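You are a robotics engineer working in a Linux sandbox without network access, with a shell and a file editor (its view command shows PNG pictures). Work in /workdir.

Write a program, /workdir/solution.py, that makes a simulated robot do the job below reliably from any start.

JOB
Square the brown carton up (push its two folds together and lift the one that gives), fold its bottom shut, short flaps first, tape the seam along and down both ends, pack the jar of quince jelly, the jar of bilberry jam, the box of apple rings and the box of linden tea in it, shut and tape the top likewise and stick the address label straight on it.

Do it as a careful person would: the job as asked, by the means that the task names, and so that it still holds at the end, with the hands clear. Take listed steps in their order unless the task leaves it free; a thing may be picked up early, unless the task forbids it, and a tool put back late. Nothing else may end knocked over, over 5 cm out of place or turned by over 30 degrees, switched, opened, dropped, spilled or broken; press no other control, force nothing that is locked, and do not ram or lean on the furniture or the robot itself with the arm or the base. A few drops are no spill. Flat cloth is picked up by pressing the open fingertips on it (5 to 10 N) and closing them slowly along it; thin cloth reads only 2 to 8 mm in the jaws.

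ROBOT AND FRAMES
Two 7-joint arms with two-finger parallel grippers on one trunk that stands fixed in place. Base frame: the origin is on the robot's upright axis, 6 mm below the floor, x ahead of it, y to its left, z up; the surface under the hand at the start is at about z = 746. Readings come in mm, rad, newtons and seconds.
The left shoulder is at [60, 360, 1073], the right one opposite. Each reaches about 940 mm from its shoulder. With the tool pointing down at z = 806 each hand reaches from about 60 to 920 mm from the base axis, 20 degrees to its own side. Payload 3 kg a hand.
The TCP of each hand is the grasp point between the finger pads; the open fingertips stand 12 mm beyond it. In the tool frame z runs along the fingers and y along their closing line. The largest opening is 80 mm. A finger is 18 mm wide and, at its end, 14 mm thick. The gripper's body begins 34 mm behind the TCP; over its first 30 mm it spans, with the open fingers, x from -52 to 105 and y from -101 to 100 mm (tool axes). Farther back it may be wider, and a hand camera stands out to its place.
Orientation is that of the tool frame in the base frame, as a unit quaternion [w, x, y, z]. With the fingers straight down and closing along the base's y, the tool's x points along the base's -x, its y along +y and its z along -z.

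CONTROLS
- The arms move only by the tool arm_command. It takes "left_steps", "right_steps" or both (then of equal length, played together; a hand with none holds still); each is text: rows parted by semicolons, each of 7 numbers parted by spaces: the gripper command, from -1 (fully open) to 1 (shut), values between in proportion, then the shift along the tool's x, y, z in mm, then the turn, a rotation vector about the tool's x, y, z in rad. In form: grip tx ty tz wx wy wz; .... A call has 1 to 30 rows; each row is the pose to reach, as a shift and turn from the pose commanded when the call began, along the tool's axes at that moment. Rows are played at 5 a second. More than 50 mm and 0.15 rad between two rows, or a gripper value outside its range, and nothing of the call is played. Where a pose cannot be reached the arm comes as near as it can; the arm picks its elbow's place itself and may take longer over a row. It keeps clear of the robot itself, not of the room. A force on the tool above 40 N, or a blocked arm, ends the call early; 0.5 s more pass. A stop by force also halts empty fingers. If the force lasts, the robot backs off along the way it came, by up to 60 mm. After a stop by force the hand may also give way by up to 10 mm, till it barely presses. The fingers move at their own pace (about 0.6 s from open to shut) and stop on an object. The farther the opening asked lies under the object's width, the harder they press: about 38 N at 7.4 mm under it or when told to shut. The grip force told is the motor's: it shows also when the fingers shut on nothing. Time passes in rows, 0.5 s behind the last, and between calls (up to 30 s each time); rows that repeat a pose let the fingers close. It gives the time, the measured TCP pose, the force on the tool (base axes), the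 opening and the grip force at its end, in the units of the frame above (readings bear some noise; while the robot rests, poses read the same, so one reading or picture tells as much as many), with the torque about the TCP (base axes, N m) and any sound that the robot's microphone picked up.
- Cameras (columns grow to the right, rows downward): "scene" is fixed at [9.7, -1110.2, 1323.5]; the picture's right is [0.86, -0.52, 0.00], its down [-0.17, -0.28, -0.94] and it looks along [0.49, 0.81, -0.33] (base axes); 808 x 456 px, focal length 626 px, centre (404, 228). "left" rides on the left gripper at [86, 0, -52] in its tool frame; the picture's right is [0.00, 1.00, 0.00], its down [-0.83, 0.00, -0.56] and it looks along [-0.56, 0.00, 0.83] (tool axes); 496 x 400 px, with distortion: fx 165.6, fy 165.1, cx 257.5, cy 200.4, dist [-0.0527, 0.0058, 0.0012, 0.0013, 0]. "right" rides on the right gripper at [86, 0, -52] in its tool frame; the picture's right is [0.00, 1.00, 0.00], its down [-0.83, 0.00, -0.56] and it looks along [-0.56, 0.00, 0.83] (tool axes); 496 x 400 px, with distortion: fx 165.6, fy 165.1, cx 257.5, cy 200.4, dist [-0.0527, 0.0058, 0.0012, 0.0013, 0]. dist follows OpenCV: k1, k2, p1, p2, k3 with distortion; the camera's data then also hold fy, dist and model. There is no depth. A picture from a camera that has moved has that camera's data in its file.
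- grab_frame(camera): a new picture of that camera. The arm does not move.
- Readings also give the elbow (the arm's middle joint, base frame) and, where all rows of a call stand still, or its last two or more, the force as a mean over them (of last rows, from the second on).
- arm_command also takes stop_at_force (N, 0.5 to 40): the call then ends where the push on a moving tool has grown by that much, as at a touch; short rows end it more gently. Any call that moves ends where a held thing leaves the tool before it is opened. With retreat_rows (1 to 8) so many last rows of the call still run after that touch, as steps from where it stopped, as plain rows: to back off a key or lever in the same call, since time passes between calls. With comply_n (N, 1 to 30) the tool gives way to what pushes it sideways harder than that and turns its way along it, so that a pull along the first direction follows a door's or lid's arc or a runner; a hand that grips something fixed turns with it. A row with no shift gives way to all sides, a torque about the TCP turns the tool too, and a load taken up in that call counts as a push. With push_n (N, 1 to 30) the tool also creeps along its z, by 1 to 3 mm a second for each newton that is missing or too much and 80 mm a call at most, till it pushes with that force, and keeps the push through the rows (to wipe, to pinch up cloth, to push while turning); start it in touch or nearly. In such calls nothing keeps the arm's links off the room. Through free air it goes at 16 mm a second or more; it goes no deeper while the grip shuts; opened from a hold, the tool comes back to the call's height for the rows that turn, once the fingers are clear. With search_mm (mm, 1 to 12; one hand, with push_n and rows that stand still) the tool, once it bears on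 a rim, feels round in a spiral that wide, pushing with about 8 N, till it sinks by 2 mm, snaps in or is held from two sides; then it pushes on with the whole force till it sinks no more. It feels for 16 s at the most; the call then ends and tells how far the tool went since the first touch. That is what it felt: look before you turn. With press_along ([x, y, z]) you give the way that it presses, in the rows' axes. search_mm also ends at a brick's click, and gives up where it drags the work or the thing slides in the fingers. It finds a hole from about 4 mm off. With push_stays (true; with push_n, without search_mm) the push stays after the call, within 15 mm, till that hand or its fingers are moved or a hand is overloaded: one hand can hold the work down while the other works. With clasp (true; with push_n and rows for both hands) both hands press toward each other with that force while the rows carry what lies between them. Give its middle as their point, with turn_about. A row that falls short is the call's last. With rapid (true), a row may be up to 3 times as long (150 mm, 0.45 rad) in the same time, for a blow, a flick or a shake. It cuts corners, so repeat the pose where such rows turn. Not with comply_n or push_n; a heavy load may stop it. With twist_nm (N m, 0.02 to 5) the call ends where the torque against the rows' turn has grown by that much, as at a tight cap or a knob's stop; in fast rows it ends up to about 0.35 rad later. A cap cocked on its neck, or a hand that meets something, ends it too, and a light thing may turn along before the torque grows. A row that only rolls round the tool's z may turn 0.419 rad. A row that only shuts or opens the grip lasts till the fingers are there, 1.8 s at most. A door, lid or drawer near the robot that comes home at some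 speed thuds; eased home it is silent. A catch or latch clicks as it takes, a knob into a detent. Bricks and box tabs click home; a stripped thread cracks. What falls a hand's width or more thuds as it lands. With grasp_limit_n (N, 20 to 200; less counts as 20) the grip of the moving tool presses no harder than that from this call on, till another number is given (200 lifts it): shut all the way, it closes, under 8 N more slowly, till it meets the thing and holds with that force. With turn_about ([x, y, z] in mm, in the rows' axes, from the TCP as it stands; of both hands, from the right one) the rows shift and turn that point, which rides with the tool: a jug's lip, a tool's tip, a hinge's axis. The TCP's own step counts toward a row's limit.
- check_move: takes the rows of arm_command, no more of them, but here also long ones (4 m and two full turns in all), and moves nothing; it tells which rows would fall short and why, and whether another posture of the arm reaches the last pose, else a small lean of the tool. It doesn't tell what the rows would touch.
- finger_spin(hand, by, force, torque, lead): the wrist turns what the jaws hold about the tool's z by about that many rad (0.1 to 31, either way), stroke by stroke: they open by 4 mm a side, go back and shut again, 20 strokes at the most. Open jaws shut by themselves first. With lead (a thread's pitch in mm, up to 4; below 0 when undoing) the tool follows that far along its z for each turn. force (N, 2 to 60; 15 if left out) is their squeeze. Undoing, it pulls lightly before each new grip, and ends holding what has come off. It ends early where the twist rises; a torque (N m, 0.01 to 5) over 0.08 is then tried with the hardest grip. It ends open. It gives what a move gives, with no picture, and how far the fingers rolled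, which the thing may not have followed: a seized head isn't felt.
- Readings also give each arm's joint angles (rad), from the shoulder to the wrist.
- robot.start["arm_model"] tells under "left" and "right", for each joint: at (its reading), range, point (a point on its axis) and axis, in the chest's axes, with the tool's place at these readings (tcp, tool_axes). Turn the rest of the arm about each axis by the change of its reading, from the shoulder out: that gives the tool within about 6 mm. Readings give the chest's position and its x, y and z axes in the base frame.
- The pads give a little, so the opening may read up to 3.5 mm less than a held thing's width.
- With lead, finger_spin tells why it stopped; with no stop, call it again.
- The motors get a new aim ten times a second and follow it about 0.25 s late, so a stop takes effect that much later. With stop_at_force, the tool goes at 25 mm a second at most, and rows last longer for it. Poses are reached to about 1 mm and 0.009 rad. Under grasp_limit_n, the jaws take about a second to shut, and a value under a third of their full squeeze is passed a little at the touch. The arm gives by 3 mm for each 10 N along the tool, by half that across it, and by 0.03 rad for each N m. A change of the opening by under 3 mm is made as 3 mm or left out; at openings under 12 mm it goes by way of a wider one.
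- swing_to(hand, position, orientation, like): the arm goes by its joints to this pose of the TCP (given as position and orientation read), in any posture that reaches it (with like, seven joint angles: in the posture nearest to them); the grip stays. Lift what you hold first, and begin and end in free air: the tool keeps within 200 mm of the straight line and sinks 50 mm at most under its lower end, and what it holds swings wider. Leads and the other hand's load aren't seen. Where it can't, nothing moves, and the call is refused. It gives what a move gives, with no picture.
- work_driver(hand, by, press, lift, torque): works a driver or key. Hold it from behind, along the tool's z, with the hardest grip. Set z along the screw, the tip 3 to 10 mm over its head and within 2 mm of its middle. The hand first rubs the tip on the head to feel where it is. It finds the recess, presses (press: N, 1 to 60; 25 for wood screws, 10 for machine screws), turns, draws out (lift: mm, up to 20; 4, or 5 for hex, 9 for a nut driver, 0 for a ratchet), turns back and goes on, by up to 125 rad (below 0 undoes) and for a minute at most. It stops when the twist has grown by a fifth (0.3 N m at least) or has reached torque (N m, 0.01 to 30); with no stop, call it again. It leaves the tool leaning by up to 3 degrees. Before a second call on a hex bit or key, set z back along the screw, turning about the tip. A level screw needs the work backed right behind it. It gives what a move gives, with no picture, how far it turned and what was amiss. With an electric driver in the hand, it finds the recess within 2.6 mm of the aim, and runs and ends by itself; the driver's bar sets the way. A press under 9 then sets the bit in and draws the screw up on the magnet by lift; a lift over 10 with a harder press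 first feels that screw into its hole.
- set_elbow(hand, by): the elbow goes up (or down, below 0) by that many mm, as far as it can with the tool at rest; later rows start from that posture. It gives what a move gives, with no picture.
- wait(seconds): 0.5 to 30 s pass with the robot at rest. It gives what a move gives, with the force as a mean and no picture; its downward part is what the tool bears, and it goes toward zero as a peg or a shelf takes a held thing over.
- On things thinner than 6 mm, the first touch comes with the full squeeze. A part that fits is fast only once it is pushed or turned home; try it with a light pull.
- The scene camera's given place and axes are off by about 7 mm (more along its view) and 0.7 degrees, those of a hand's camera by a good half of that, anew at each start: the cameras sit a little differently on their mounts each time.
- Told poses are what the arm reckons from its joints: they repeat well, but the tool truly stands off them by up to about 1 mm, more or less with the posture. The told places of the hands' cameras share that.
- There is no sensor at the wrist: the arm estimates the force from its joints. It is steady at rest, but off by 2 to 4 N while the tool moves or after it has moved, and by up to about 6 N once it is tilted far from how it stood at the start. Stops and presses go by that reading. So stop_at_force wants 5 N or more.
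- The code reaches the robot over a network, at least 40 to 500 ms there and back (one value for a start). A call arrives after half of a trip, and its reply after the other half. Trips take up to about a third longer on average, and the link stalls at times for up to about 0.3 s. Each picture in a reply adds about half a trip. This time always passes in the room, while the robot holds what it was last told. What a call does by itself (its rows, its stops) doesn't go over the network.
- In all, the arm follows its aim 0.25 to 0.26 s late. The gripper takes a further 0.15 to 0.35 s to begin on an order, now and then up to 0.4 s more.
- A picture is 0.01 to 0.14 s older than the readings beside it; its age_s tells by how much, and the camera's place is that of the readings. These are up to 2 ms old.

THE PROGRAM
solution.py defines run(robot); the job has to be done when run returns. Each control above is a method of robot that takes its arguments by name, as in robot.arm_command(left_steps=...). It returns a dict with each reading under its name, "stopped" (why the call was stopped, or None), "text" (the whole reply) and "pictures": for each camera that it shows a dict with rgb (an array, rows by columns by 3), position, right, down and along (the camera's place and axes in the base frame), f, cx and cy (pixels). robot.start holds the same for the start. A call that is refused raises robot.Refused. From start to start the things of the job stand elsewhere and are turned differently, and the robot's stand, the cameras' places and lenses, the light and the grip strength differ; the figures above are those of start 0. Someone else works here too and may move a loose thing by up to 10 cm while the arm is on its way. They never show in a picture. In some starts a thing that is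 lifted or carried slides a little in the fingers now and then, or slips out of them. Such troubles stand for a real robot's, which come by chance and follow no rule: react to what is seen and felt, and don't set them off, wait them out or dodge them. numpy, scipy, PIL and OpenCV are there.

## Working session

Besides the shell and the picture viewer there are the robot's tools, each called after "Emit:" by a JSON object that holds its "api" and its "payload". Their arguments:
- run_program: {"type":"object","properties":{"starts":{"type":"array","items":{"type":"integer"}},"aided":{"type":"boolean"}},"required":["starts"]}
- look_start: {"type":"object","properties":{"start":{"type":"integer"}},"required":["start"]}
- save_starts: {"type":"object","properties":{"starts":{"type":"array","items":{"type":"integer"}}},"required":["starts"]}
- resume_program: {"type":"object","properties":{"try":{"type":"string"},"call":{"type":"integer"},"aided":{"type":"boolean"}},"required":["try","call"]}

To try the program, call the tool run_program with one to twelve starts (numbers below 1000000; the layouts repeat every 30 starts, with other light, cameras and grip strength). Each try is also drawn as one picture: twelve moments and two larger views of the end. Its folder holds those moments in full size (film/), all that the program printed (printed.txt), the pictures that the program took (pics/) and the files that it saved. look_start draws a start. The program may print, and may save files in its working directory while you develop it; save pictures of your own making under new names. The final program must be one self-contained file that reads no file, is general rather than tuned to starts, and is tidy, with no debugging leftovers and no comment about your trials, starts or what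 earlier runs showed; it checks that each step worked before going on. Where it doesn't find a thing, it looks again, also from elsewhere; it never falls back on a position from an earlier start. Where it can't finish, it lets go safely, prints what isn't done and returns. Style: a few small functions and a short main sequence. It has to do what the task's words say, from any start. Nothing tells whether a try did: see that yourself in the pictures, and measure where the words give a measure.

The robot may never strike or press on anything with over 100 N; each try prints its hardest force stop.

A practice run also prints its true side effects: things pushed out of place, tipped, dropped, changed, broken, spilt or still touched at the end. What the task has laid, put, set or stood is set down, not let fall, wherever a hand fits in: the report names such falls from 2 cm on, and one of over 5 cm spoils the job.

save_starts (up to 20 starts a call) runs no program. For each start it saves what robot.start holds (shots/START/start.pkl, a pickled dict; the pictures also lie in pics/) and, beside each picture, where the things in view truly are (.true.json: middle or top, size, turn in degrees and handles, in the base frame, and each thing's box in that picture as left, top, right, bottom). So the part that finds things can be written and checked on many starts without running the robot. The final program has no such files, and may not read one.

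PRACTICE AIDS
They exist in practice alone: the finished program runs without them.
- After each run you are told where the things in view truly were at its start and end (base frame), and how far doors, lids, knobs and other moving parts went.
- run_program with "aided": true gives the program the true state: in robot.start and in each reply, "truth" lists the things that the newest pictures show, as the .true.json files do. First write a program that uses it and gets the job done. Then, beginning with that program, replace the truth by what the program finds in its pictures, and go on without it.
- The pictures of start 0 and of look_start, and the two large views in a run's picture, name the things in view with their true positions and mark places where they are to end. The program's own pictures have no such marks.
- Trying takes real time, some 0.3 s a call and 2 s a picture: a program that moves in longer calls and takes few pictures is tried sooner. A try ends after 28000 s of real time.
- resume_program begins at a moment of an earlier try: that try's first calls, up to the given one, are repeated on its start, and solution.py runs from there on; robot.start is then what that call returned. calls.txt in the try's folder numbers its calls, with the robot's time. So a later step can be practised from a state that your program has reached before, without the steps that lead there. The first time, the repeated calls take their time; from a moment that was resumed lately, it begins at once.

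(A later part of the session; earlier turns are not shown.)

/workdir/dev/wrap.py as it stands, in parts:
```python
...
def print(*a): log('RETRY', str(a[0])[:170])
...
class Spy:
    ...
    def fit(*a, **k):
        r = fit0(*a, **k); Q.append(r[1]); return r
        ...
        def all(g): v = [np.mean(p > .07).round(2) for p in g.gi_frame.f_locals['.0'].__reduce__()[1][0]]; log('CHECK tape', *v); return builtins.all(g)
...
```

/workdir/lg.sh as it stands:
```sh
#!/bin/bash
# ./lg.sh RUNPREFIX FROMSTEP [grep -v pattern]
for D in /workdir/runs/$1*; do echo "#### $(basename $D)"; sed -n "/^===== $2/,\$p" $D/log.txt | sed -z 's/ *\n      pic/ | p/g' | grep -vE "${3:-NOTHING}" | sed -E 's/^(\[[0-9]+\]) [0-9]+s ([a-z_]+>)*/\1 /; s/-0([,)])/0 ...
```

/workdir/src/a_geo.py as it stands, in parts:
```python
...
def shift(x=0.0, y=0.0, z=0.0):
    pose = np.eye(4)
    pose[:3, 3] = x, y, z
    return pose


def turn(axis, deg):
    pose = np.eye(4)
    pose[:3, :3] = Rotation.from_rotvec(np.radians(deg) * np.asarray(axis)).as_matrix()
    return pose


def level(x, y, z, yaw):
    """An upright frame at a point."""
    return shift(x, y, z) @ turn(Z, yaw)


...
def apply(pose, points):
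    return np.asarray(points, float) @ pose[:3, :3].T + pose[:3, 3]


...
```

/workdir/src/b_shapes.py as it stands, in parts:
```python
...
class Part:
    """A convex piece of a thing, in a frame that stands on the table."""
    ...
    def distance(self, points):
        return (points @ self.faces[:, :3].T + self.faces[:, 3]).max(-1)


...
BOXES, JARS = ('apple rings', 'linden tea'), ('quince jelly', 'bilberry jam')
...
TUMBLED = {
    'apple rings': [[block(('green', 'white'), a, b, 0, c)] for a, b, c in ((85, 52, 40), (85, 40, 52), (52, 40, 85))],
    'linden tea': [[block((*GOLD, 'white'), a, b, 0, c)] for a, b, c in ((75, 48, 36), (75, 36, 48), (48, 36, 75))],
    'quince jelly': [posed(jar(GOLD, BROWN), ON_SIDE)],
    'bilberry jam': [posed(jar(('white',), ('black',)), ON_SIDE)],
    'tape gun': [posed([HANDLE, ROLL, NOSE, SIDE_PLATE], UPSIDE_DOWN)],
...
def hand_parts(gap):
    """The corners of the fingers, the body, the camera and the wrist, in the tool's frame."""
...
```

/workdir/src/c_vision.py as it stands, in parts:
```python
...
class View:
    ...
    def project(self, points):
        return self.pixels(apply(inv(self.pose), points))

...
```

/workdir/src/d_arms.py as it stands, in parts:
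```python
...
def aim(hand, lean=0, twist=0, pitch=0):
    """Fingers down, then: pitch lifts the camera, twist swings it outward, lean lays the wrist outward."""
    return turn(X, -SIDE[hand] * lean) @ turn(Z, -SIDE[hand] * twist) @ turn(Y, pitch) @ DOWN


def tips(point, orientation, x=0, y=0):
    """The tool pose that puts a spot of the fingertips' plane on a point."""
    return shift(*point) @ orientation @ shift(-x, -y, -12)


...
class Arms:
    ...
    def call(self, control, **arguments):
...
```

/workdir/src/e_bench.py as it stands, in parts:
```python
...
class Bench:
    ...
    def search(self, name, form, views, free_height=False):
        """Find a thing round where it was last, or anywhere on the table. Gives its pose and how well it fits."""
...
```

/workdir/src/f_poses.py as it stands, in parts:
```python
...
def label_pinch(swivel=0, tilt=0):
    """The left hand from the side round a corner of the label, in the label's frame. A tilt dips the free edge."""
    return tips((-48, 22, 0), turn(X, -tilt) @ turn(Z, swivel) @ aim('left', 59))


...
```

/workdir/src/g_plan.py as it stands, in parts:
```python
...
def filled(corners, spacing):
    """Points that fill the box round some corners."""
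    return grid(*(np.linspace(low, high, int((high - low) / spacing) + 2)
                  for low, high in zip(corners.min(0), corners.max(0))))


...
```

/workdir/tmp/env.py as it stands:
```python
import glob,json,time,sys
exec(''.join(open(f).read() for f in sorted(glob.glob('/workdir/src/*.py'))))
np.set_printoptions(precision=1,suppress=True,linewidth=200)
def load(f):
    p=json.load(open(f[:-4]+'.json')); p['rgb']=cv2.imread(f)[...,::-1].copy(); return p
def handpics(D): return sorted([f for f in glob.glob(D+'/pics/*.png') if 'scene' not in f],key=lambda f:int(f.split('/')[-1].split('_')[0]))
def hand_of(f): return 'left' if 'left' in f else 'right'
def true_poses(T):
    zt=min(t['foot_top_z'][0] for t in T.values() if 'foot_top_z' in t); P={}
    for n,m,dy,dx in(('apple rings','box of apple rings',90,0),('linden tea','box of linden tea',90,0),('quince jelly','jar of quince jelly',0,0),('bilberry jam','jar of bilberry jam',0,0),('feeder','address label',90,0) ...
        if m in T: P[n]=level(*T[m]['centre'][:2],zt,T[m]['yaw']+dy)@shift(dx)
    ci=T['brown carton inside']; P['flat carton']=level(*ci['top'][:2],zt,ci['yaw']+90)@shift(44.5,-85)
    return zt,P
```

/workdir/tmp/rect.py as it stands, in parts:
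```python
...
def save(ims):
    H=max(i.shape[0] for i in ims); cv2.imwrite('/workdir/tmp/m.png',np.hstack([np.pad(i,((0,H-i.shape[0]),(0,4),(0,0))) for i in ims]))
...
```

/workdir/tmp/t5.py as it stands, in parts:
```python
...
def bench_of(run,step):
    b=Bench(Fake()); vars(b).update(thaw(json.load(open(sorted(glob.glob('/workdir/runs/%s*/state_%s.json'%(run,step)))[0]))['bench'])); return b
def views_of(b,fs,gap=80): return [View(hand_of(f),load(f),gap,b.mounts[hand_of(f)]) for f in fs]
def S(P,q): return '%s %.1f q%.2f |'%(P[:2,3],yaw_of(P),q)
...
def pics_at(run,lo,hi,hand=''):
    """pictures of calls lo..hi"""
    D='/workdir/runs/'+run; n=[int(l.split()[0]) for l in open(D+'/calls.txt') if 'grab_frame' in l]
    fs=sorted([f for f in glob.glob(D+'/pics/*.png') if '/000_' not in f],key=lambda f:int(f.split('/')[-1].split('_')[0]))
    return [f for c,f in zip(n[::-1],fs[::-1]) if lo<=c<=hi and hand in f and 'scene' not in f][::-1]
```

```bash
cd /workdir && cat tmp/t5.py | head -40; cat > tmp/pp.py <<'E'
#!/usr/bin/env python3
# tmp/pp.py RUN cols call [call...]: pictures taken at calls
import sys, glob
from PIL import Image, ImageDraw
run = sys.argv[1]; cols = int(sys.argv[2])
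grabs = [int(l.split()[0]) for l in open(f'runs/{run}/calls.txt') if 'grab_frame' in l]
print(len(grabs), len(glob.glob(f'runs/{run}/pics/*.png')))
E
python3 tmp/pp.py 082_start57 3; ls runs/082_start57/pics | tail -5
```

```text
from env import *
import json,re
class Fake:
    start={h+k:v for h in SIDE for k,v in(('_position',[0,0,0]),('_orientation',[1,0,0,0]))}
exec(re.search(r'def thaw.*?(?=^def run)',open('/workdir/dev/wrap.py').read(),re.S|re.M).group(0))
def bench_of(run,step):
    b=Bench(Fake()); vars(b).update(thaw(json.load(open(sorted(glob.glob('/workdir/runs/%s*/state_%s.json'%(run,step)))[0]))['bench'])); return b
def views_of(b,fs,gap=80): return [View(hand_of(f),load(f),gap,b.mounts[hand_of(f)]) for f in fs]
def S(P,q): return '%s %.1f q%.2f |'%(P[:2,3],yaw_of(P),q)
if __name__=='__main__':
  b=bench_of('047','tape_bottom')
  fs=handpics('/workdir/runs/047_start1'); print([f.split('/')[-1] for f in fs[-22:]][:8])
  b.shapes['carton']=BOTTOM_UP[0]; vs=views_of(b,fs[-18:-16]); print(S(*b.search('carton',vs,level(510,70,740,92))))
  fs=handpics('/workdir/runs/046_start1'); print([f.split('/')[-1] for f in fs[-12:]])
  for pair in (fs[-10:-8],fs[-8:-6],fs[-10:-6],fs[-3:-2]):
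    vs=views_of(b,pair); print(*[S(*fit(f,vs,level(510,70,b.top,92))) for f in BOTTOM_UP])
def pics_at(run,lo,hi,hand=''):
    """pictures of calls lo..hi"""
    D='/workdir/runs/'+run; n=[int(l.split()[0]) for l in open(D+'/calls.txt') if 'grab_frame' in l]
    fs=sorted([f for f in glob.glob(D+'/pics/*.png') if '/000_' not in f],key=lambda f:int(f.split('/')[-1].split('_')[0]))
    return [f for c,f in zip(n[::-1],fs[::-1]) if lo<=c<=hi and hand in f and 'scene' not in f][::-1]
151 154
680_scene.png
681_left.json
681_left.png
682_right.json
682_right.png
```

```bash
cd /workdir && cat > pp.py <<'E'
#!/usr/bin/env python3
# ./pp.py RUN cols call [call...]: pictures taken at calls
import sys, glob
from PIL import Image, ImageDraw
run = sys.argv[1]; cols = int(sys.argv[2])
n = [int(l.split()[0]) for l in open(f'runs/{run}/calls.txt') if 'grab_frame' in l]
fs = sorted([f for f in glob.glob(f'runs/{run}/pics/*.png') if '/000_' not in f], key=lambda f: int(f.split('/')[-1].split('_')[0]))
d = dict(zip(n[::-1], fs[::-1])); ims = []
for c in map(int, sys.argv[3:]):
    im = Image.open(d[c]).convert('RGB'); im = im.resize((im.width * 400 // im.height, 400)); ImageDraw.Draw(im).text((4, 4), f'{c} ' + d[c].split('/')[-1], fill='red'); ims.append(im)
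w = max(i.width for i in ims); M = Image.new('RGB', (w * cols, 400 * -(-len(ims) // cols)))
for i, im in enumerate(ims): M.paste(im, (i % cols * w, i // cols * 400))
M.save('tmp/m.png')
E
chmod +x pp.py; ./pp.py 082_start57 3 550 557 $(awk '$1>583 && /grab/{print $1; exit}' runs/082_start57/calls.txt); cp tmp/m.png tmp/m1.png; ./pp.py 082_start63 3 383 386 392 395 398 419
```

```text
Traceback (most recent call last):
  File "/workdir/./pp.py", line 10, in <module>
    im = Image.open(d[c]).convert('RGB'); im = im.resize((im.width * 400 // im.height, 400)); ImageDraw.Draw(im).text((4, 4), f'{c} ' + d[c].split('/')[-1], fill='red'); ims.append(im)
                    ~^^^
KeyError: 419
```

View /workdir/tmp/m1.png

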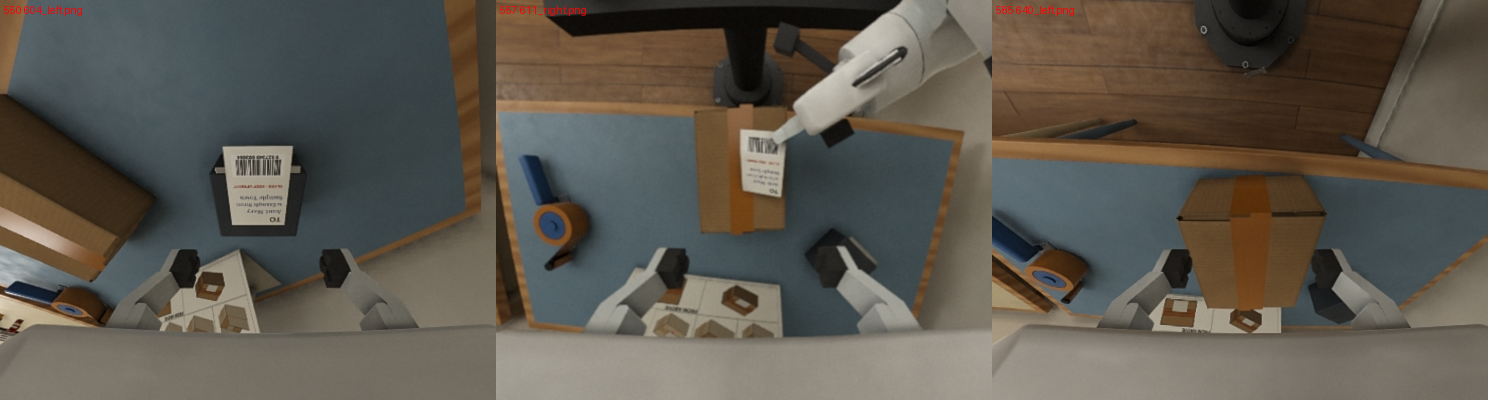

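View /workdir/tmp/m.png

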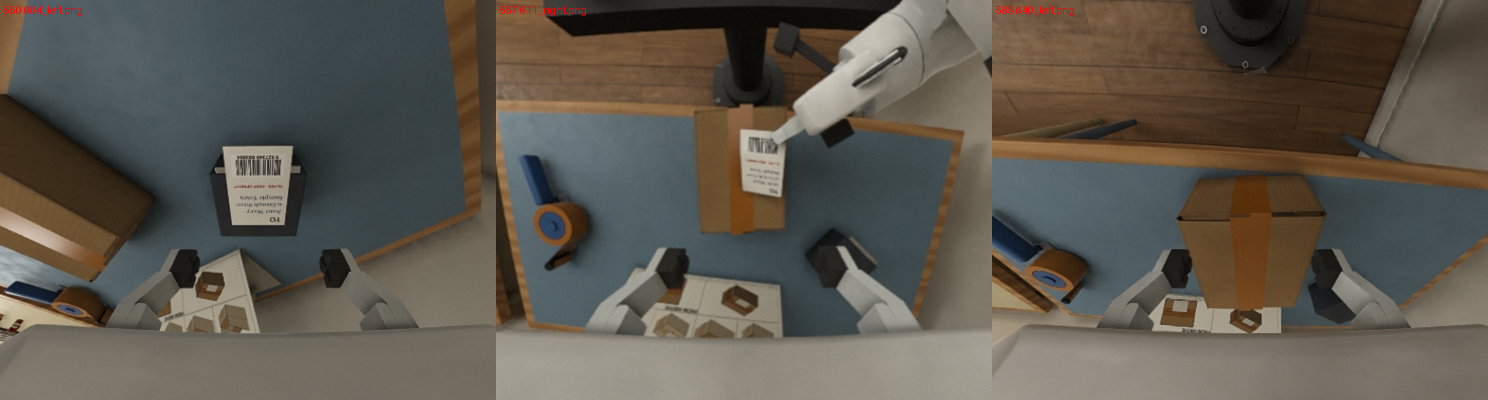

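```bash
cd /workdir && for s in 45 59 46 64; do ./lg.sh 082_start$s stick_label | cut -c1-110 | sed -n '/see feeder/,/lay_label:1451/p' | grep -v "1440\|travel" | cut -d' ' -f2- | tr '\n' ';'; echo; echo; done; ./pp.py 082_start63 3 383 386 392 395 398 420
```

```text
[543] see feeder True (.76,.76) (746.2,315.4,-14.7) true (746,316,808,-15,0);take_label:1419 L(719,402,819) g40 E(355,474,1154) ;take_label:1420 L(708,359,814) g40 ;grip:1421 L(707,357,818) e(-1,-1,5) F(-9,0,10) g0 ;take_label:1422 L(698,362,903) g0 ;held 0.625;lay_label:1447 L(520,69,863) g0 ;dab:1441 R(609,27,853) g0 ;creep:541 R(609,27,853) e(0,0,3) F(0,3,7) g0 ;dab:1441 R(534,24,853) g0 ;creep:541 R(534,24,853) e(0,1,3) F(-2,1,8) g0 ;grip:1450 L(520,70,863) g9 ;lay_label:1451 L(520,115,869) g9 ;

[614] see feeder True (.72,.72) (806.9,325.3,-22.4) true (806,325,816,-22,0);take_label:1419 L(788,415,827) g40 E(359,477,1134) ;take_label:1420 L(771,375,821) g40 ;grip:1421 L(771,375,830) e(1,1,8) F(-5,4,17) g2 ;take_label:1422 L(762,378,912) g0 ;held 0.55;lay_label:1447 L(486,68,871) g0 ;dab:1441 R(579,26,861) g0 ;creep:541 R(579,26,861) e(0,0,3) F(-3,-1,8) g0 ;dab:1441 R(503,24,865) e(0,0,5) F(-5,0,13) g0 ;creep:541 R(503,24,865) e(0,0,3) F(-4,0,10) g0 ;grip:1450 L(486,69,871) g9 ;lay_label:1451 L(486,114,878) g8 ;

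[694] see feeder True (.74,.74) (785.5,201.2,-16.9) true (785,201,816,-17,0);take_label:1419 L(762,289,827) g40 ;take_label:1420 L(749,245,822) g40 ;grip:1421 L(748,245,827) e(-1,-1,5) F(-7,-1,11) g0 ;take_label:1422 L(740,249,911) g0 ;held 0.6;lay_label:1447 L(551,115,871) g0 ;dab:1441 R(640,73,861) g0 ;creep:541 R(640,73,861) e(0,0,3) F(0,1,5) g0 ;dab:1441 R(565,69,862) e(0,1,2) F(2,3,2) g0 ;creep:541 R(565,69,862) e(0,1,3) F(2,4,5) g0 ;grip:1450 L(551,115,871) g9 ;lay_label:1451 L(551,160,877) g9 ;

[538] see feeder True (.76,.76) (673.0,249.3,31.4) true (673,248,823,31,0);take_label:1419 L(591,291,836) g40 ;take_label:1420 L(615,252,830) g40 ;grip:1421 L(615,252,835) e(0,0,5) F(-4,-2,12) g0 ;take_label:1422 L(606,247,921) g0 ;held 0.6625;lay_label:1447 L(406,62,880) g0 ;dab:1441 R(494,18,869) g0 ;creep:541 R(494,18,868) e(0,0,2) F(0,-2,5) g0 ;creep:541 R(494,18,868) e(0,0,3) F(-1,-3,8) g0 ;dab:1441 R(419,16,870) g0 ;creep:541 R(419,16,868) e(0,0,2) F(0,-4,5) g0 ;creep:541 R(419,16,868) e(0,0,3) F(-1,-4,7) g0 ;grip:1450 L(406,63,880) g9 ;lay_label:1451 L(405,107,886) g9 ;
```

View /workdir/tmp/m.png

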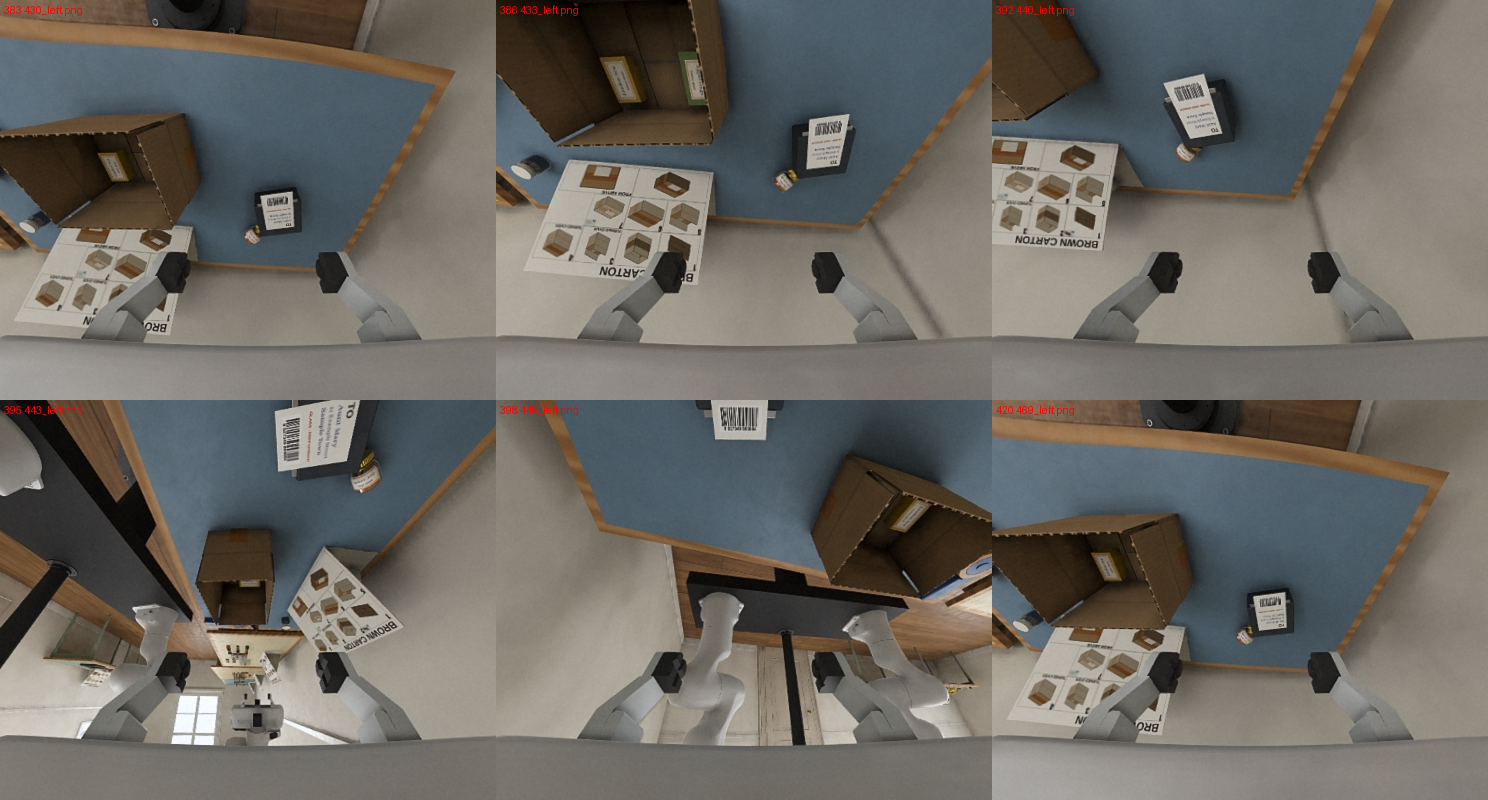

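```bash
cd /workdir && sed -n 1,38p src/b_shapes.py; sed -n 51,91p src/b_shapes.py; cat tmp/env.py | head -20
```

```text
# ------------------------------------------------------------------ what things look like

# log(R/G), log(G/B) and log brightness, relative to the gripper's white shell
COLOURS = {'table': (-.21, -.15, -.45), 'card': (.23, .41, -.45), 'gold': (.18, .85, -.3), 'white': (0, .03, .1),
           'green': (-.2, .42, -.35), 'black': (-.05, -.04, -1.3), 'blue': (-.48, -.44, -.6), 'tape': (.42, .74, -.5),
           'glare': (.02, .47, .32)}
BROWN, GOLD = ('card', 'tape'), ('gold', 'glare')

HALF_LENGTH, HALF_WIDTH, WALL, FLAP, CARD = 120, 85, 101, 86.5, 4
BOTTOM_RIM, TOP_RIM = FLAP + WALL, CARD + WALL  # heights of the upper hinges, with the bottom up or the top up


class Part:
    """A convex piece of a thing, in a frame that stands on the table."""

    def __init__(self, colours, corners):
        self.colours, self.corners = colours, corners
        self.faces = np.unique(ConvexHull(corners).equations.round(3), axis=0)

    def distance(self, points):
        return (points @ self.faces[:, :3].T + self.faces[:, 3]).max(-1)


def block(colours, depth, width, low, high):
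    return Part(colours, grid((-depth / 2, depth / 2), (-width / 2, width / 2), (low, high)))


def posed(parts, pose):
    return [Part(part.colours, apply(pose, part.corners)) for part in parts]


def jar(lid, filling=()):
    return [Part((), disc(0, 0, 26, 0, 48)), Part(filling, disc(0, 0, 23, 4, 42)), Part(lid, disc(0, 0, 22, 52, 62))]


def box(colours, depth, width, height):
    return [block(colours, depth, width, 0, height), block(('white',), .76 * depth, .66 * width, height - 1, height)]

SHAPES = {
    'feeder': [block((), 114, 76, 0, 75), Part(('black',), grid((-33, 85), (-60, 60), (0, 72))),
               block(('white',), 114, 76, 74, 75)],
    'tape gun': [HANDLE, ROLL, HUB, NOSE],
    'leaflet': [Part(('white',), np.vstack([grid((0, 3), (-210, 210), (0,)), grid((182,), (-210, 210), (265,))]))],
    'apple rings': box(('green',), 85, 52, 40),
    'linden tea': box((*GOLD, 'card'), 75, 48, 36),
    'quince jelly': jar(GOLD),
    'bilberry jam': jar(('white',)),
}
FLAT = [Part(BROWN, np.vstack([grid((-134, 134), (202,), (0, 8)), grid((-137, 137), (33, -205.5), (0, 13))]))]
TUBE = [skewed(block(BROWN, 274, 246, 0, 178), Z, angle) for angle in range(0, 16, 3)]
ON_FLAPS = [skewed(block(BROWN, 177, 244, 0, 273), X, angle) for angle in range(0, 16, 3)]
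BOTTOM_UP = skewed(block(BROWN, 177, 246, 0, BOTTOM_RIM + 1), X, 2)
OPEN = skewed(block(BROWN, 177, 246, 0, 189), X, -2)
TOP_UP = skewed(block(BROWN, 177, 246, 0, TOP_RIM + 1), X, -2)
LABEL = [block(('white',), 114, 76, -1, 0)]
GUN_ON_EDGE = posed(SHAPES['tape gun'], turn(X, -90))
LEAFLET_FOOT = [Part(('white',), grid((0, 30), (-210, 210), (0, 1)))]
FORMS = [TUBE, ON_FLAPS]
BOXES, JARS = ('apple rings', 'linden tea'), ('quince jelly', 'bilberry jam')
GOODS, FIXED = BOXES + JARS, ('feeder', 'tape gun', 'leaflet')
ON_SIDE = shift(-31, 0, 26) @ turn(Y, 90)
UPSIDE_DOWN = shift(z=27) @ turn(Y, -4) @ turn(X, 180) @ shift(z=-29)
TUMBLED = {
    'apple rings': [[block(('green', 'white'), a, b, 0, c)] for a, b, c in ((85, 52, 40), (85, 40, 52), (52, 40, 85))],
    'linden tea': [[block((*GOLD, 'white'), a, b, 0, c)] for a, b, c in ((75, 48, 36), (75, 36, 48), (48, 36, 75))],
    'quince jelly': [posed(jar(GOLD, BROWN), ON_SIDE)],
    'bilberry jam': [posed(jar(('white',), ('black',)), ON_SIDE)],
    'tape gun': [posed([HANDLE, ROLL, NOSE, SIDE_PLATE], UPSIDE_DOWN)],
}


def hand_parts(gap):
    """The corners of the fingers, the body, the camera and the wrist, in the tool's frame."""
    fingers = [np.vstack([grid((-9, 9), (s * gap / 2, s * (gap / 2 + 14)), (12,)),
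                          grid((-11, 11), (s * gap / 2, s * (gap / 2 + 26)), (-14, -34))]) for s in (1, -1)]
    return fingers + [grid((-32, 32), (-101, 101), (-34, -100)), grid((-52, -32), (-35, 35), (-40, -100)),
                      grid((66, 105), (-20, 20), (-34, -72)), grid((-50, 50), (-50, 50), (-100, -260))]


import glob,json,time,sys
exec(''.join(open(f).read() for f in sorted(glob.glob('/workdir/src/*.py'))))
np.set_printoptions(precision=1,suppress=True,linewidth=200)
def load(f):
    p=json.load(open(f[:-4]+'.json')); p['rgb']=cv2.imread(f)[...,::-1].copy(); return p
def handpics(D): return sorted([f for f in glob.glob(D+'/pics/*.png') if 'scene' not in f],key=lambda f:int(f.split('/')[-1].split('_')[0]))
def hand_of(f): return 'left' if 'left' in f else 'right'
def true_poses(T):
    zt=min(t['foot_top_z'][0] for t in T.values() if 'foot_top_z' in t); P={}
    for n,m,dy,dx in(('apple rings','box of apple rings',90,0),('linden tea','box of linden tea',90,0),('quince jelly','jar of quince jelly',0,0),('bilberry jam','jar of bilberry jam',0,0),('feeder','address label',90,0),('tape gun','blue tape gun',0,0),('leaflet','leaflet',90,-96)):
        if m in T: P[n]=level(*T[m]['centre'][:2],zt,T[m]['yaw']+dy)@shift(dx)
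    ci=T['brown carton inside']; P['flat carton']=level(*ci['top'][:2],zt,ci['yaw']+90)@shift(44.5,-85)
    return zt,P
```

```bash
cd /workdir && sed -n '/^def scan/,$p' src/c_vision.py | head -90; sed -n 1,40p src/c_vision.py
```

```text
def scan(parts, views, centre, reach, allowed, cell=4):
    """The likeliest rough poses of a shape within reach of a point, each with its score (0 to 1)."""
    axes = [np.arange(c - r, c + r, cell) for c, r in zip(centre, reach)]
    floor = np.dstack([*np.meshgrid(*axes, indexing='ij'), np.full([len(axis) for axis in axes], centre[2])])

    def layer(part):
        _, across, up = part.corners.T
        heights = (up[across > across.max() - .1].max(),) if len(parts) > 1 else (0, min(up.max(), WALL))
        return np.float32(np.min([share(views, part.colours, floor + Z * height) for height in heights], 0))
    layers = {k: layer(part) for k, part in enumerate(parts) if part.colours}
    yaws = range(-180, 180, 4)
    scores = np.dstack([np.mean([cv2.filter2D(layer, -1, stencil(parts, k, yaw, cell), borderType=cv2.BORDER_CONSTANT)
                                 for k, layer in layers.items()], 0) for yaw in yaws])
    best = np.where(allowed(floor), scores.max(2), -1)
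    for _ in range(5):
        peak = np.unravel_index(best.argmax(), best.shape)
        yield level(*floor[peak], yaws[scores[peak].argmax()]), best[peak]
        best[norm(floor - floor[peak], axis=2) < 50] = -1


def outline(view, part, pose):
    """Points along a part's outline as the view sees it, their pixels and the outward normals there."""
    local = apply(inv(view.pose) @ pose, part.corners)
    hull = cv2.convexHull((local[:, :2] / np.maximum(local[:, 2:], 1)).astype(np.float32), returnPoints=False)
    ring = part.corners[hull[:, 0]]
    sides = np.roll(ring, -1, 0) - ring
    ends = np.cumsum(norm(sides, axis=1))
    way = np.arange(.5, 80) / 80 * ends[-1]
    side = np.searchsorted(ends, way)
    ahead = sides[side] / norm(sides[side], axis=1)[:, None]
    points = ring[side] + sides[side] - ahead * (ends[side] - way)[:, None]
    pixels = view.project(apply(pose, points))
    normals = (view.project(apply(pose, points + ahead)) - pixels)[:, ::-1] * (1, -1)
    shown = (sample(view.free, pixels[None])[0] > .99) & (local[:, 2].min() > 1)
    return points[shown], pixels[shown], normals[shown] / norm(normals[shown], axis=1)[:, None]


def edges(view, part, pose, reach):
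    """For each outline point: its pixels per unit of x, y, z and yaw, and how far out the part's edge really lies."""
    points, pixels, normals = outline(view, part, pose)
    if not len(points):
        return np.zeros((0, 5))
    offsets = np.arange(-reach - 2.5, reach + 2.6, .25)
    line = pixels[:, None] + offsets[:, None] * normals[:, None]
    rgb, within, free = (sample(image, line) for image in (view.smooth, view.mask(part.colours), view.free))
    strength = norm(rgb[:, 13:-7] - rgb[:, 7:-13], axis=2) * within[:, :-20] * (free - within)[:, 20:]
    strength *= 1 - .4 * (offsets[10:-10] / reach) ** 2
    miss = np.where(strength.max(1) > 5, offsets[10:-10][strength.argmax(1)], np.nan)
    rates = [((view.project(apply(pose @ level(*unit), points)) - pixels) * normals).sum(1) for unit in np.eye(4)]
    return np.column_stack([*rates, miss])


def fit(parts, views, pose, free_height=False):
    """Lay a shape's outline on the edges in the views. Gives the pose and the share of the outline that fits."""
    held = np.diag([.02, .02, .02 if free_height else 1e6, .02])
    for reach in (12, 8, 5, 5):
        found = np.vstack([edges(view, part, pose, reach) for view in views for part in parts if part.colours])
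        rates, miss = np.hsplit(found[np.isfinite(found[:, 4])], [4])
        change = np.zeros((4, 1))
        for slack in np.geomspace(reach / 2, .7, 12):
            weights = 1 / (1 + ((miss - rates @ change) / slack) ** 2) ** 2
            change = np.linalg.solve(rates.T @ (weights * rates) + held, rates.T @ (weights * miss))
        pose = pose @ level(*change[:, 0])
    return pose, np.sum(abs(miss - rates @ change) < 1.5) / max(len(found), 30)


def best_fit(parts, views, candidates, free_height=False):
    """Of the rough poses from a scan, the one that fits best, and how well."""
    fits = [(*fit(parts, views, pose, free_height), score) for pose, score in candidates]
    return max(fits, key=lambda found: found[1] + found[2] / 2)[:2]


# ------------------------------------------------------------------ pictures

CAMERA = shift(86, 0, -52) @ turn(Y, -34.17) @ turn(Z, 90)


class View:
    """A picture from a hand, with the true place of its camera."""

    def __init__(self, hand, picture, gap, mount):
        self.hand, self.rgb = hand, np.ascontiguousarray(picture['rgb'], np.uint8)
        self.pose = shift(*picture['position'])
        axes = np.column_stack([picture[axis] for axis in ('right', 'down', 'along')])
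        self.pose[:3, :3] = Rotation.from_matrix(axes).as_matrix()
        self.pose = self.pose @ mount
        self.lens = np.array([[picture['f'], 0, picture['cx']], [0, picture.get('fy', picture['f']), picture['cy']],
                              [0, 0, 1]])
        self.dist = np.array(picture.get('dist', np.zeros(5)), float)
        own = np.zeros(self.rgb.shape[:2], np.uint8)
        shell = int(self.pixels(apply(inv(CAMERA), (26, 0, -34)))[1])
        own[shell:] = 1
        for finger in hand_parts(gap)[:2]:
            cv2.fillConvexPoly(own, cv2.convexHull(self.pixels(apply(inv(CAMERA), finger)).astype(np.int32)), 1)
        self.free = 1 - cv2.dilate(own, np.ones((17, 17))).astype(np.float32)
        self.smooth = cv2.GaussianBlur(self.rgb.astype(np.float32), (0, 0), .6) + 2
        red, green, blue = np.log(self.smooth / np.median(self.smooth[-40:, 100:-100], (0, 1))).transpose(2, 0, 1)
        tint = np.dstack([red - green, green - blue, (red + green + blue) / 3])
        self.kind = np.argmin([norm((tint - c) * (1, .7, .15), axis=2) for c in COLOURS.values()], 0)

    def mask(self, colours):
        return np.isin(self.kind, [list(COLOURS).index(c) for c in colours]) * self.free

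    def pixels(self, local):
        """Where points given in the camera's frame show; far outside the picture if they don't."""
        k1, k2, p1, p2, k3 = self.dist
        x, y = (local[..., i] / np.maximum(local[..., 2], 1e-3) for i in (0, 1))
        r2 = x * x + y * y
        gain = 1 + r2 * (k1 + r2 * (k2 + r2 * k3))
        bent = np.stack([x * gain + 2 * p1 * x * y + p2 * (r2 + 2 * x * x),
                         y * gain + 2 * p2 * x * y + p1 * (r2 + 2 * y * y)], -1)
        return np.where(r2[..., None] < 6, bent * self.lens.diagonal()[:2] + self.lens[:2, 2], -99)
```

```bash
cd /workdir/tmp && cat > q1.py <<'E'
from t5 import *
L=[Part((),c) for c in hand_parts(0)]
def clear(A,B):
    out=[]
    for j,c in enumerate(hand_parts(0)):
        pts=apply(inv(A)@B,filled(c,5))
        out+= [(p.distance(pts).min(),i,j) for i,p in enumerate(L)]
    return '%.0f(%d,%d)'%min(o for o in out if max(o[1:])>1), '%.0f'%min(o[0] for o in out if max(o[1:])<2)
for sw in (0,10,20,35,50):
  print(sw,*[clear(shift(0,-4,18)@label_pinch(sw,9), tips((x,y,0),turn(Z,s2)@aim('right',20,90),9)) for x,y,s2 in ((-35,-22,0),(-35,-22,sw),(-20,-22,sw),(40,-20,sw))])
b=bench_of('082_start63','pack'); b.at['carton']=level(512,16,b.top,0)
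vs=views_of(b,pics_at('082_start63',383,402,'left')); print(len(vs))
J=TUMBLED['quince jelly'][0]
for n in BOXES: del b.at[n]
print(S(*b.search('quince jelly',J,vs)))
for yaw in (110,125,140): print(S(*fit(J,vs,level(778,287,b.top,yaw))), *[S(*fit([p],vs,level(778,287,b.top,yaw))) for p in J[1:]])
ims=[]
for v in vs:
    u=v.project(np.array([778,287,763.])).astype(int)
    if (u>25).all():
        c=v.rgb[u[1]-25:u[1]+25,u[0]-25:u[0]+25]; k=v.kind[u[1]-25:u[1]+25,u[0]-25:u[0]+25]
        pal=np.uint8([(60,90,140),(140,100,60),(255,200,0),(255,255,255),(0,200,0),(0,0,0),(0,0,255),(255,80,0),(255,255,150)])
        ims.append(cv2.resize(np.vstack([c,pal[k]]),None,fx=4,fy=4,interpolation=cv2.INTER_NEAREST))
cv2.imwrite('m.png',np.hstack(ims)[...,::-1])
E
python3 q1.py
```

```text
0 ('23(1,3)', '23') ('23(1,3)', '23') ('23(1,3)', '23') ('23(2,3)', '54')
10 ('20(1,3)', '21') ('24(1,3)', '24') ('26(1,3)', '26') ('34(1,3)', '47')
20 ('15(2,5)', '17') ('23(1,3)', '24') ('27(1,3)', '28') ('43(1,3)', '45')
35 ('-0(4,2)', '14') ('21(1,3)', '22') ('27(1,3)', '29') ('54(1,3)', '57')
50 ('-12(4,2)', '12') ('15(2,3)', '17') ('24(1,3)', '27') ('58(0,2)', '65')
7
[524.8  -8.3] -98.2 q0.19 |
[779.9 286.7] 135.1 q0.32 | [779.6 288. ] 102.1 q0.28 | [775.7 281.7] 121.7 q0.32 |
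[779.9 286.7] 135.1 q0.33 | [778.7 287.1] 136.3 q0.36 | [775.9 282.7] 122.1 q0.30 |
[779.7 286.8] 135.0 q0.33 | [779.  287.2] 135.7 q0.35 | [776.1 282.9] 122.6 q0.29 |
```

View /workdir/tmp/m.png

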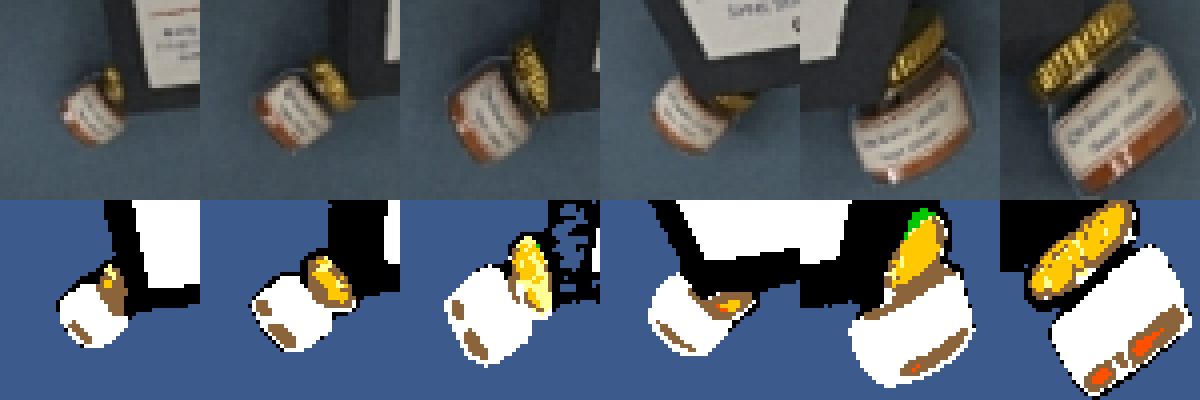

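```bash
cd /workdir && ./lg.sh 082_start46 tape_bottom | cut -c1-170 | sed -n '/see tape gun/,$p' | grep -v "grip:512\|let_go" | head -40;  ./lg.sh 082_start59 fold_bottom | cut -c1-330 | sed -n '/^\[13[5-9]\]/,/RETRY/p' | head -20
```

```text
 [219] see tape gun True (.52,.54) (737.1,-509.2,-1.1) true (739,-509,770,-1,0)
[220] travel:953 R(694,-525,810) g42 
 [221] see tape gun True (.24,.24) (738.9,-507.8,-0.2) true (739,-509,770,-1,0)
[222] feel:500 R(698,-526,772) g42 ## stopped in row 3 (right hand): the force on the tool changed by as much as was asked; the commanded pose now lies on the row's line,
 q [[0.175, -0.424, -0.005, 2.438, -0.003, 1.126, 0.168], [-0.145, 0.735, -0.084, 1.923, 0.382, 0.239, -0.559]]
 [229] see tape gun True (.86,.86) (736.2,-510.0,-0.5) true None
[230] travel:972 R(710,-527,850) g80 
 [231] see tape gun True (.51,.49) (737.0,-509.2,-1.1) true (739,-509,770,-1,0)
[232] travel:953 R(694,-526,809) g42 
 [233] see tape gun True (.22,.22) (739.2,-507.9,-0.2) true (739,-509,770,-1,0)
[234] feel:500 R(699,-524,772) g42 ## stopped in row 3 (right hand): the force on the tool changed by as much as was asked; the commanded pose now lies on the row's line,
 q [[0.175, -0.424, -0.005, 2.438, -0.003, 1.126, 0.168], [-0.159, 0.735, -0.07, 1.922, 0.375, 0.241, -0.555]]
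 [241] see tape gun True (.84,.84) (736.8,-510.1,-0.2) true None
[242] travel:972 R(711,-527,850) g80 
 [243] see tape gun True (.53,.52) (736.9,-509.1,-1.1) true (739,-509,770,-1,0)
[244] travel:953 R(694,-525,810) g42 
 [245] see tape gun True (.24,.23) (739.0,-507.7,-0.3) true (739,-509,770,-1,0)
[246] feel:500 R(699,-524,772) g42 ## stopped in row 3 (right hand): the force on the tool changed by as much as was asked; the commanded pose now lies on the row's line,
 q [[0.175, -0.424, -0.005, 2.438, -0.003, 1.126, 0.168], [-0.168, 0.735, -0.063, 1.922, 0.339, 0.237, -0.52]]
 [253] see tape gun True (.87,.87) (737.0,-510.0,-0.3) true None
[254] travel:972 R(711,-527,849) g80 
 [255] see tape gun True (.53,.53) (737.3,-509.1,-1.1) true (739,-509,770,-1,0)
[256] travel:953 R(695,-525,810) g42 
 [257] see tape gun True (.27,.27) (738.8,-508.1,-0.4) true (739,-509,770,-1,0)
[258] feel:500 R(699,-524,772) g42 ## stopped in row 3 (right hand): the force on the tool changed by as much as was asked; the commanded pose now lies on the row's line,
 q [[0.175, -0.424, -0.005, 2.438, -0.003, 1.126, 0.168], [-0.157, 0.735, -0.072, 1.923, 0.365, 0.237, -0.541]]
 [265] see tape gun True (.87,.87) (736.9,-509.9,-0.3) true None
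[266] travel:972 R(711,-526,849) g80 
 [267] see tape gun True (.52,.53) (737.5,-509.0,-1.1) true (739,-509,770,-1,0)
[268] travel:953 R(695,-525,809) g42 
 [269] see tape gun True (.24,.24) (739.5,-507.9,-0.2) true (739,-509,770,-1,0)
[270] feel:500 R(699,-525,772) g42 ## stopped in row 3 (right hand): the force on the tool changed by as much as was asked; the commanded pose now lies on the row's line,
 q [[0.175, -0.424, -0.005, 2.438, -0.003, 1.126, 0.168], [-0.182, 0.735, -0.051, 1.927, 0.333, 0.225, -0.522]]
 [277] see tape gun True (.84,.84) (736.7,-510.2,-0.3) true None
[278] travel:972 R(711,-527,850) g80 
 [279] see tape gun True (.51,.54) (736.6,-509.1,-1.1) true (739,-509,770,-1,0)
[280] travel:953 R(694,-525,810) g42 
 [281] see tape gun True (.25,.26) (738.7,-507.9,-0.3) true (739,-509,770,-1,0)
[282] feel:500 R(698,-525,772) g42 ## stopped in row 3 (right hand): the force on the tool changed by as much as was asked; the commanded pose now lies on the row's line,
 q [[0.175, -0.424, -0.005, 2.438, -0.003, 1.126, 0.168], [-0.166, 0.733, -0.065, 1.927, 0.367, 0.23, -0.55]]
[135] fold_shut:1199 L(542,13,943) e(1,1,4) F(1,4,12) g78 R(453,-83,940) g80 
[136] fold_shut:1200 R(452,-97,1000) g80 
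[137] grip:1184 R(452,-97,1000) g3 
[138] fold_shut:1202 R(504,-99,980) e(0,-2,0) F(-4,-3,1) g3 
[139] fold_shut:1203 L(556,13,1062) g80 
[140] fold_shut:1204 R(523,-98,954) e(1,-1,2) F(-4,-1,8) g3 
[141] fold_shut:1206 L(628,122,999) g50 
[142] grip:1184 L(627,123,1000) g0 
RETRY fold_bottom: a long flap is not between the fingers
```

```bash
cd /workdir && sed -n '/^def look_over/,/^def slide_shut/p' src/h_carton.py;  ./lg.sh 082_start59 fold_bottom | cut -c1-250 | sed -n '1,/^\[135\]/p;/RETRY/,/^\[18/p' | grep -v "grip:512\|let_go\|creep" | head -48
```

```text
def look_over(bench):
    """Bring the hands over the carton from both sides, and give its pose."""
    height = size_of(bench, 'carton')[2] + 150
    return bench.approach('carton', lambda: both(lambda hand: shift(0, SIDE[hand] * 200, height) @ aim(hand, 0, 45),
                                                 frame=shift(*bench.at['carton'][:3, 3])))


def stand_up(bench):
    roll_over(bench, (105, -45), (137, 45), bench.spots['folding'] @ shift(16))
    bench.expect(ON_FLAPS[1], bench.spots['folding'])


def turn_over(bench):
    slide_shut(bench, BOTTOM_RIM, bench.spots['folding'])
    roll_over(bench, (105, -180), (85, 0), bench.spots['folding'])
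    bench.expect(OPEN, bench.spots['folding'])


def crease(bench, hand, height):
    """Fold a short flap down by its edge, so that it stays half shut."""
    arms = bench.arms
    rim = above(look_over(bench), height)

    def press(*places, **pace):
        arms.lead(hand, *(rim @ edge_press(hand, *place) for place in places), **pace)
    arms.opening[hand] = 0
    bench.home(set(SIDE) - {hand}, 450)
    press((0, -50), (0, -8))
    press((0, 3), speed=20)
    press(*((angle, 3 - min(angle, 40) / 30) for angle in range(10, 91, 10)), (90, 8), speed=40)
    press(*((angle, 0) for angle in (90, 75, 60, 45, 35)), (35, -50), speed=80)
    arms.opening[hand] = 80


def pinch_flap(arms, hand):
    arms.grip([hand], 0)
    if arms.gap(hand) < 1:
        raise Failed('a long flap is not between the fingers')


def fold_shut(bench, height, upright):
    """Crease the short flaps that still stand upright, hold both down, and fold the long ones over them."""
    arms = bench.arms
    bench.locate('carton')
    for hand in upright:
        crease(bench, hand, height)
        bench.locate('carton')
    rim = above(bench.at['carton'], height)
    bench.travel({'left': rim @ short_press('left', 30), 'right': rim @ shift(y=-50, z=25) @ short_press('right', 30)})
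    arms.lead('right', above(rim @ short_press('right', 30), 25))
    arms.move(*(both(short_press, angle, frame=rim) for angle in (30, 45, 60, 75, 92)), speed=40)
    arms.lead('right', rim @ long_pinch('right', 0), speed=80)
    pinch_flap(arms, 'right')
    arms.lead('right', *(rim @ long_pinch('right', angle) for angle in (10, 22, 34, 45)), spin=20)
    arms.lead('left', *(rim @ tips(point, aim('left', pitch=22), -9) for point in ((12, 0, 30), (20, 0, 120))), speed=80)
    arms.lead('right', *(rim @ long_pinch('right', angle) for angle in (55, 64, 72)), spin=20)
    arms.opening['left'] = 50
    arms.lead('left', shift(y=100, z=30) @ arms.aimed['left'], above(rim @ long_pinch('left', 0, 120), 60),
              rim @ long_pinch('left', 0, 60), rim @ long_pinch('left', 0))
    pinch_flap(arms, 'left')
    arms.lead('left', *(rim @ long_pinch('left', angle) for angle in range(8, 69, 12)), spin=20)
    arms.move(both(long_pinch, 55, frame=rim), both(long_pinch, 36, frame=rim), spin=30)
    arms.grip(SIDE, 30)
    arms.move(both(long_pinch, 36, 60, frame=rim))
    arms.opening = dict.fromkeys(SIDE, 80)


def slide_shut(bench, height, goal):
#### 082_start59
===== fold_bottom call 113 t 233.3
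 [118] see carton True (.81,.81) (542.4,3.8,0.1) true lb=40 fb=-2 w=84 c(541.5,2.5,877.0) yaw0
[119] travel:1152 L(542,204,1162) g80 R(542,-196,1163) g80 
 [121] see carton True (.74,.74) (540.1,2.6,-0.3) true lb=40 fb=-2 w=84 c(541.5,2.5,877.0) yaw0
[124] press:1173 R(541,-119,1032) g0 
[125] press:1173 R(541,-119,1024) e(0,0,3) F(-2,0,6) g0 
[126] press:1173 R(543,-34,939) e(2,-1,5) F(-1,-5,10) g0 
[127] press:1173 R(541,-71,1060) g0 
 [132] see carton True (.77,.77) (540.0,12.6,-0.4) true lb=40 rb=50 w=86 c(538.0,12.0,877.0) yaw0
[133] travel:1197 L(541,55,1007) g80 R(452,-149,986) g80 
[134] fold_shut:1198 R(452,-99,986) g80 
[135] fold_shut:1199 L(542,13,943) e(1,1,4) F(1,4,12) g78 R(453,-83,940) g80 
RETRY fold_bottom: a long flap is not between the fingers
[147] travel:1509 L(628,191,1155) g80 R(533,-167,1125) g80 ## right hand out of reach, approached as far as the arm can: row 5 (row 5: joint 7 at its end (1 is at the shoulder); short by 20.0 mm and 0.0 rad)
 q [[-0.133, 0.147, 0.084, 1.99, 1.381, 1.518, 1.009], [1.325, 0.307, -1.459, 2.238, 1.573, 1.951, 2.072]]
 [154] see carton True (.28,.79) (549.3,-62.9,12.4) true lb=88 rb=82 fb=32 w=88 c(548.5,-63.0,877.0) yaw13
[155] travel:1152 L(549,137,1163) g80 R(550,-263,1163) g80 
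 [157] see carton True (.61,.63) (549.2,-64.7,13.3) true lb=88 rb=82 fb=32 w=88 c(548.5,-63.0,877.0) yaw13
[160] press:1173 R(578,-183,1032) g0 
[161] press:1173 R(578,-183,1021) g0 
[162] press:1173 R(558,-99,935) g0 
[163] press:1173 R(567,-136,1060) g0 
 [168] see carton True (.76,.76) (549.7,-62.9,13.0) true lb=88 rb=82 fb=32 w=88 c(547.5,-63.0,877.0) yaw13
[169] travel:1197 L(541,-22,1007) g80 R(501,-240,986) g80 
[170] fold_shut:1198 R(489,-190,986) g80 
[171] fold_shut:1199 L(551,-62,941) e(0,0,2) F(1,2,6) g80 R(486,-176,940) g80 
[172] fold_shut:1200 R(489,-190,1000) g80 
[173] grip:1184 R(489,-190,1000) g0 
RETRY fold_bottom: a long flap is not between the fingers
 [185] see carton True (.73,.73) (553.9,-45.5,11.7) true lb=88 rb=74 fb=16 w=88 c(552.5,-45.0,877.0) yaw12
[186] travel:1152 L(554,155,1163) g80 R(554,-245,1163) g80 
```

```bash
cd /workdir && ./lg.sh 082_start59 fold_bottom | cut -c1-150 | sed -n '/^ \[188/,/tape_bottom/p' | grep -v "grip:512\|let_go\|creep" | head -24; grep -h "fold_shut>pinch_flap\|pinch_flap" runs/08[12]*/log.txt | awk '{print substr($4,1,1), $NF}' | sort | uniq -c; grep -h "pinch_flap" runs/081_start59/log.txt;  grep -B2 "fold_shut>travel" runs/081_start59/log.txt | cut -c1-150; ./pp.py 082_start59 3 131 132 153
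```

```text
 [188] see carton True (.64,.64) (554.1,-45.1,12.3) true lb=88 rb=74 fb=16 w=88 c(552.5,-45.0,877.0) yaw12
[191] press:1173 R(581,-164,1032) g0 
[192] press:1173 R(581,-164,1021) g0 
[193] press:1173 R(563,-80,934) g0 
[194] press:1173 R(571,-116,1060) g0 
 [199] see carton True (.74,.74) (553.6,-45.0,11.8) true lb=88 rb=74 fb=17 w=88 c(552.5,-45.0,877.0) yaw12
[200] travel:1197 L(546,-3,1007) g80 R(502,-221,986) g80 
[201] fold_shut:1198 R(491,-172,986) g80 
[202] fold_shut:1199 L(555,-45,941) e(0,0,2) F(0,0,7) g80 R(488,-156,939) g80 
[203] fold_shut:1200 R(491,-170,1000) g80 
[204] grip:1184 R(491,-171,1000) g3 
[205] fold_shut:1202 R(541,-160,979) g3 
[206] fold_shut:1203 L(569,-41,1062) g80 
[207] fold_shut:1204 R(559,-156,952) g3 
[208] fold_shut:1206 L(616,80,1000) g50 
[209] grip:1184 L(616,80,1000) g3 
[210] fold_shut:1209 L(550,66,956) g3 
[211] fold_shut:1210 L(575,72,987) g3 R(533,-162,986) g3 
[212] grip:1211 L(575,72,987) g30 R(533,-162,986) g30 
[213] fold_shut:1212 L(562,130,987) g30 R(545,-221,987) g30 
 [218] see carton True (.59,.60) (556.2,-46.3,11.6) true lb=88 rb=88 fb=36 bb=32 w=88 c(554.5,-47.0,877.0) yaw12
===== tape_bottom call 218 t 448.1
      1 L g0
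      5 L g2
     24 L g3
      2 L g4
      1 R g0
     20 R g3
     12 R g4
[148] 297s fold_shut>pinch_flap>grip:1184 R(452,-94,1000) e(-1,-1,-0) F(-3,-1,0) g3 
[153] 313s fold_shut>pinch_flap>grip:1184 L(638,118,1000) e(1,-0,0) F(1,2,3) g2 
[138] 277s fold_shut>crease>press:1173 R(540,-69,1060) e(-0,0,-0) F(-1,-0,-2) g0 
   [143] in_place carton True (.76,.76) (544.8,12.3,-2.8) true lb=42 rb=64 w=87 c(543.5,13.0,877.0) yaw-3
[144] 288s fold_shut>travel:1197 L(548,54,1007) e(0,-0,-1) F(-0,-1,1) g80 R(449,-145,986) e(-1,-0,-0) F(-1,0,0) g80 
```

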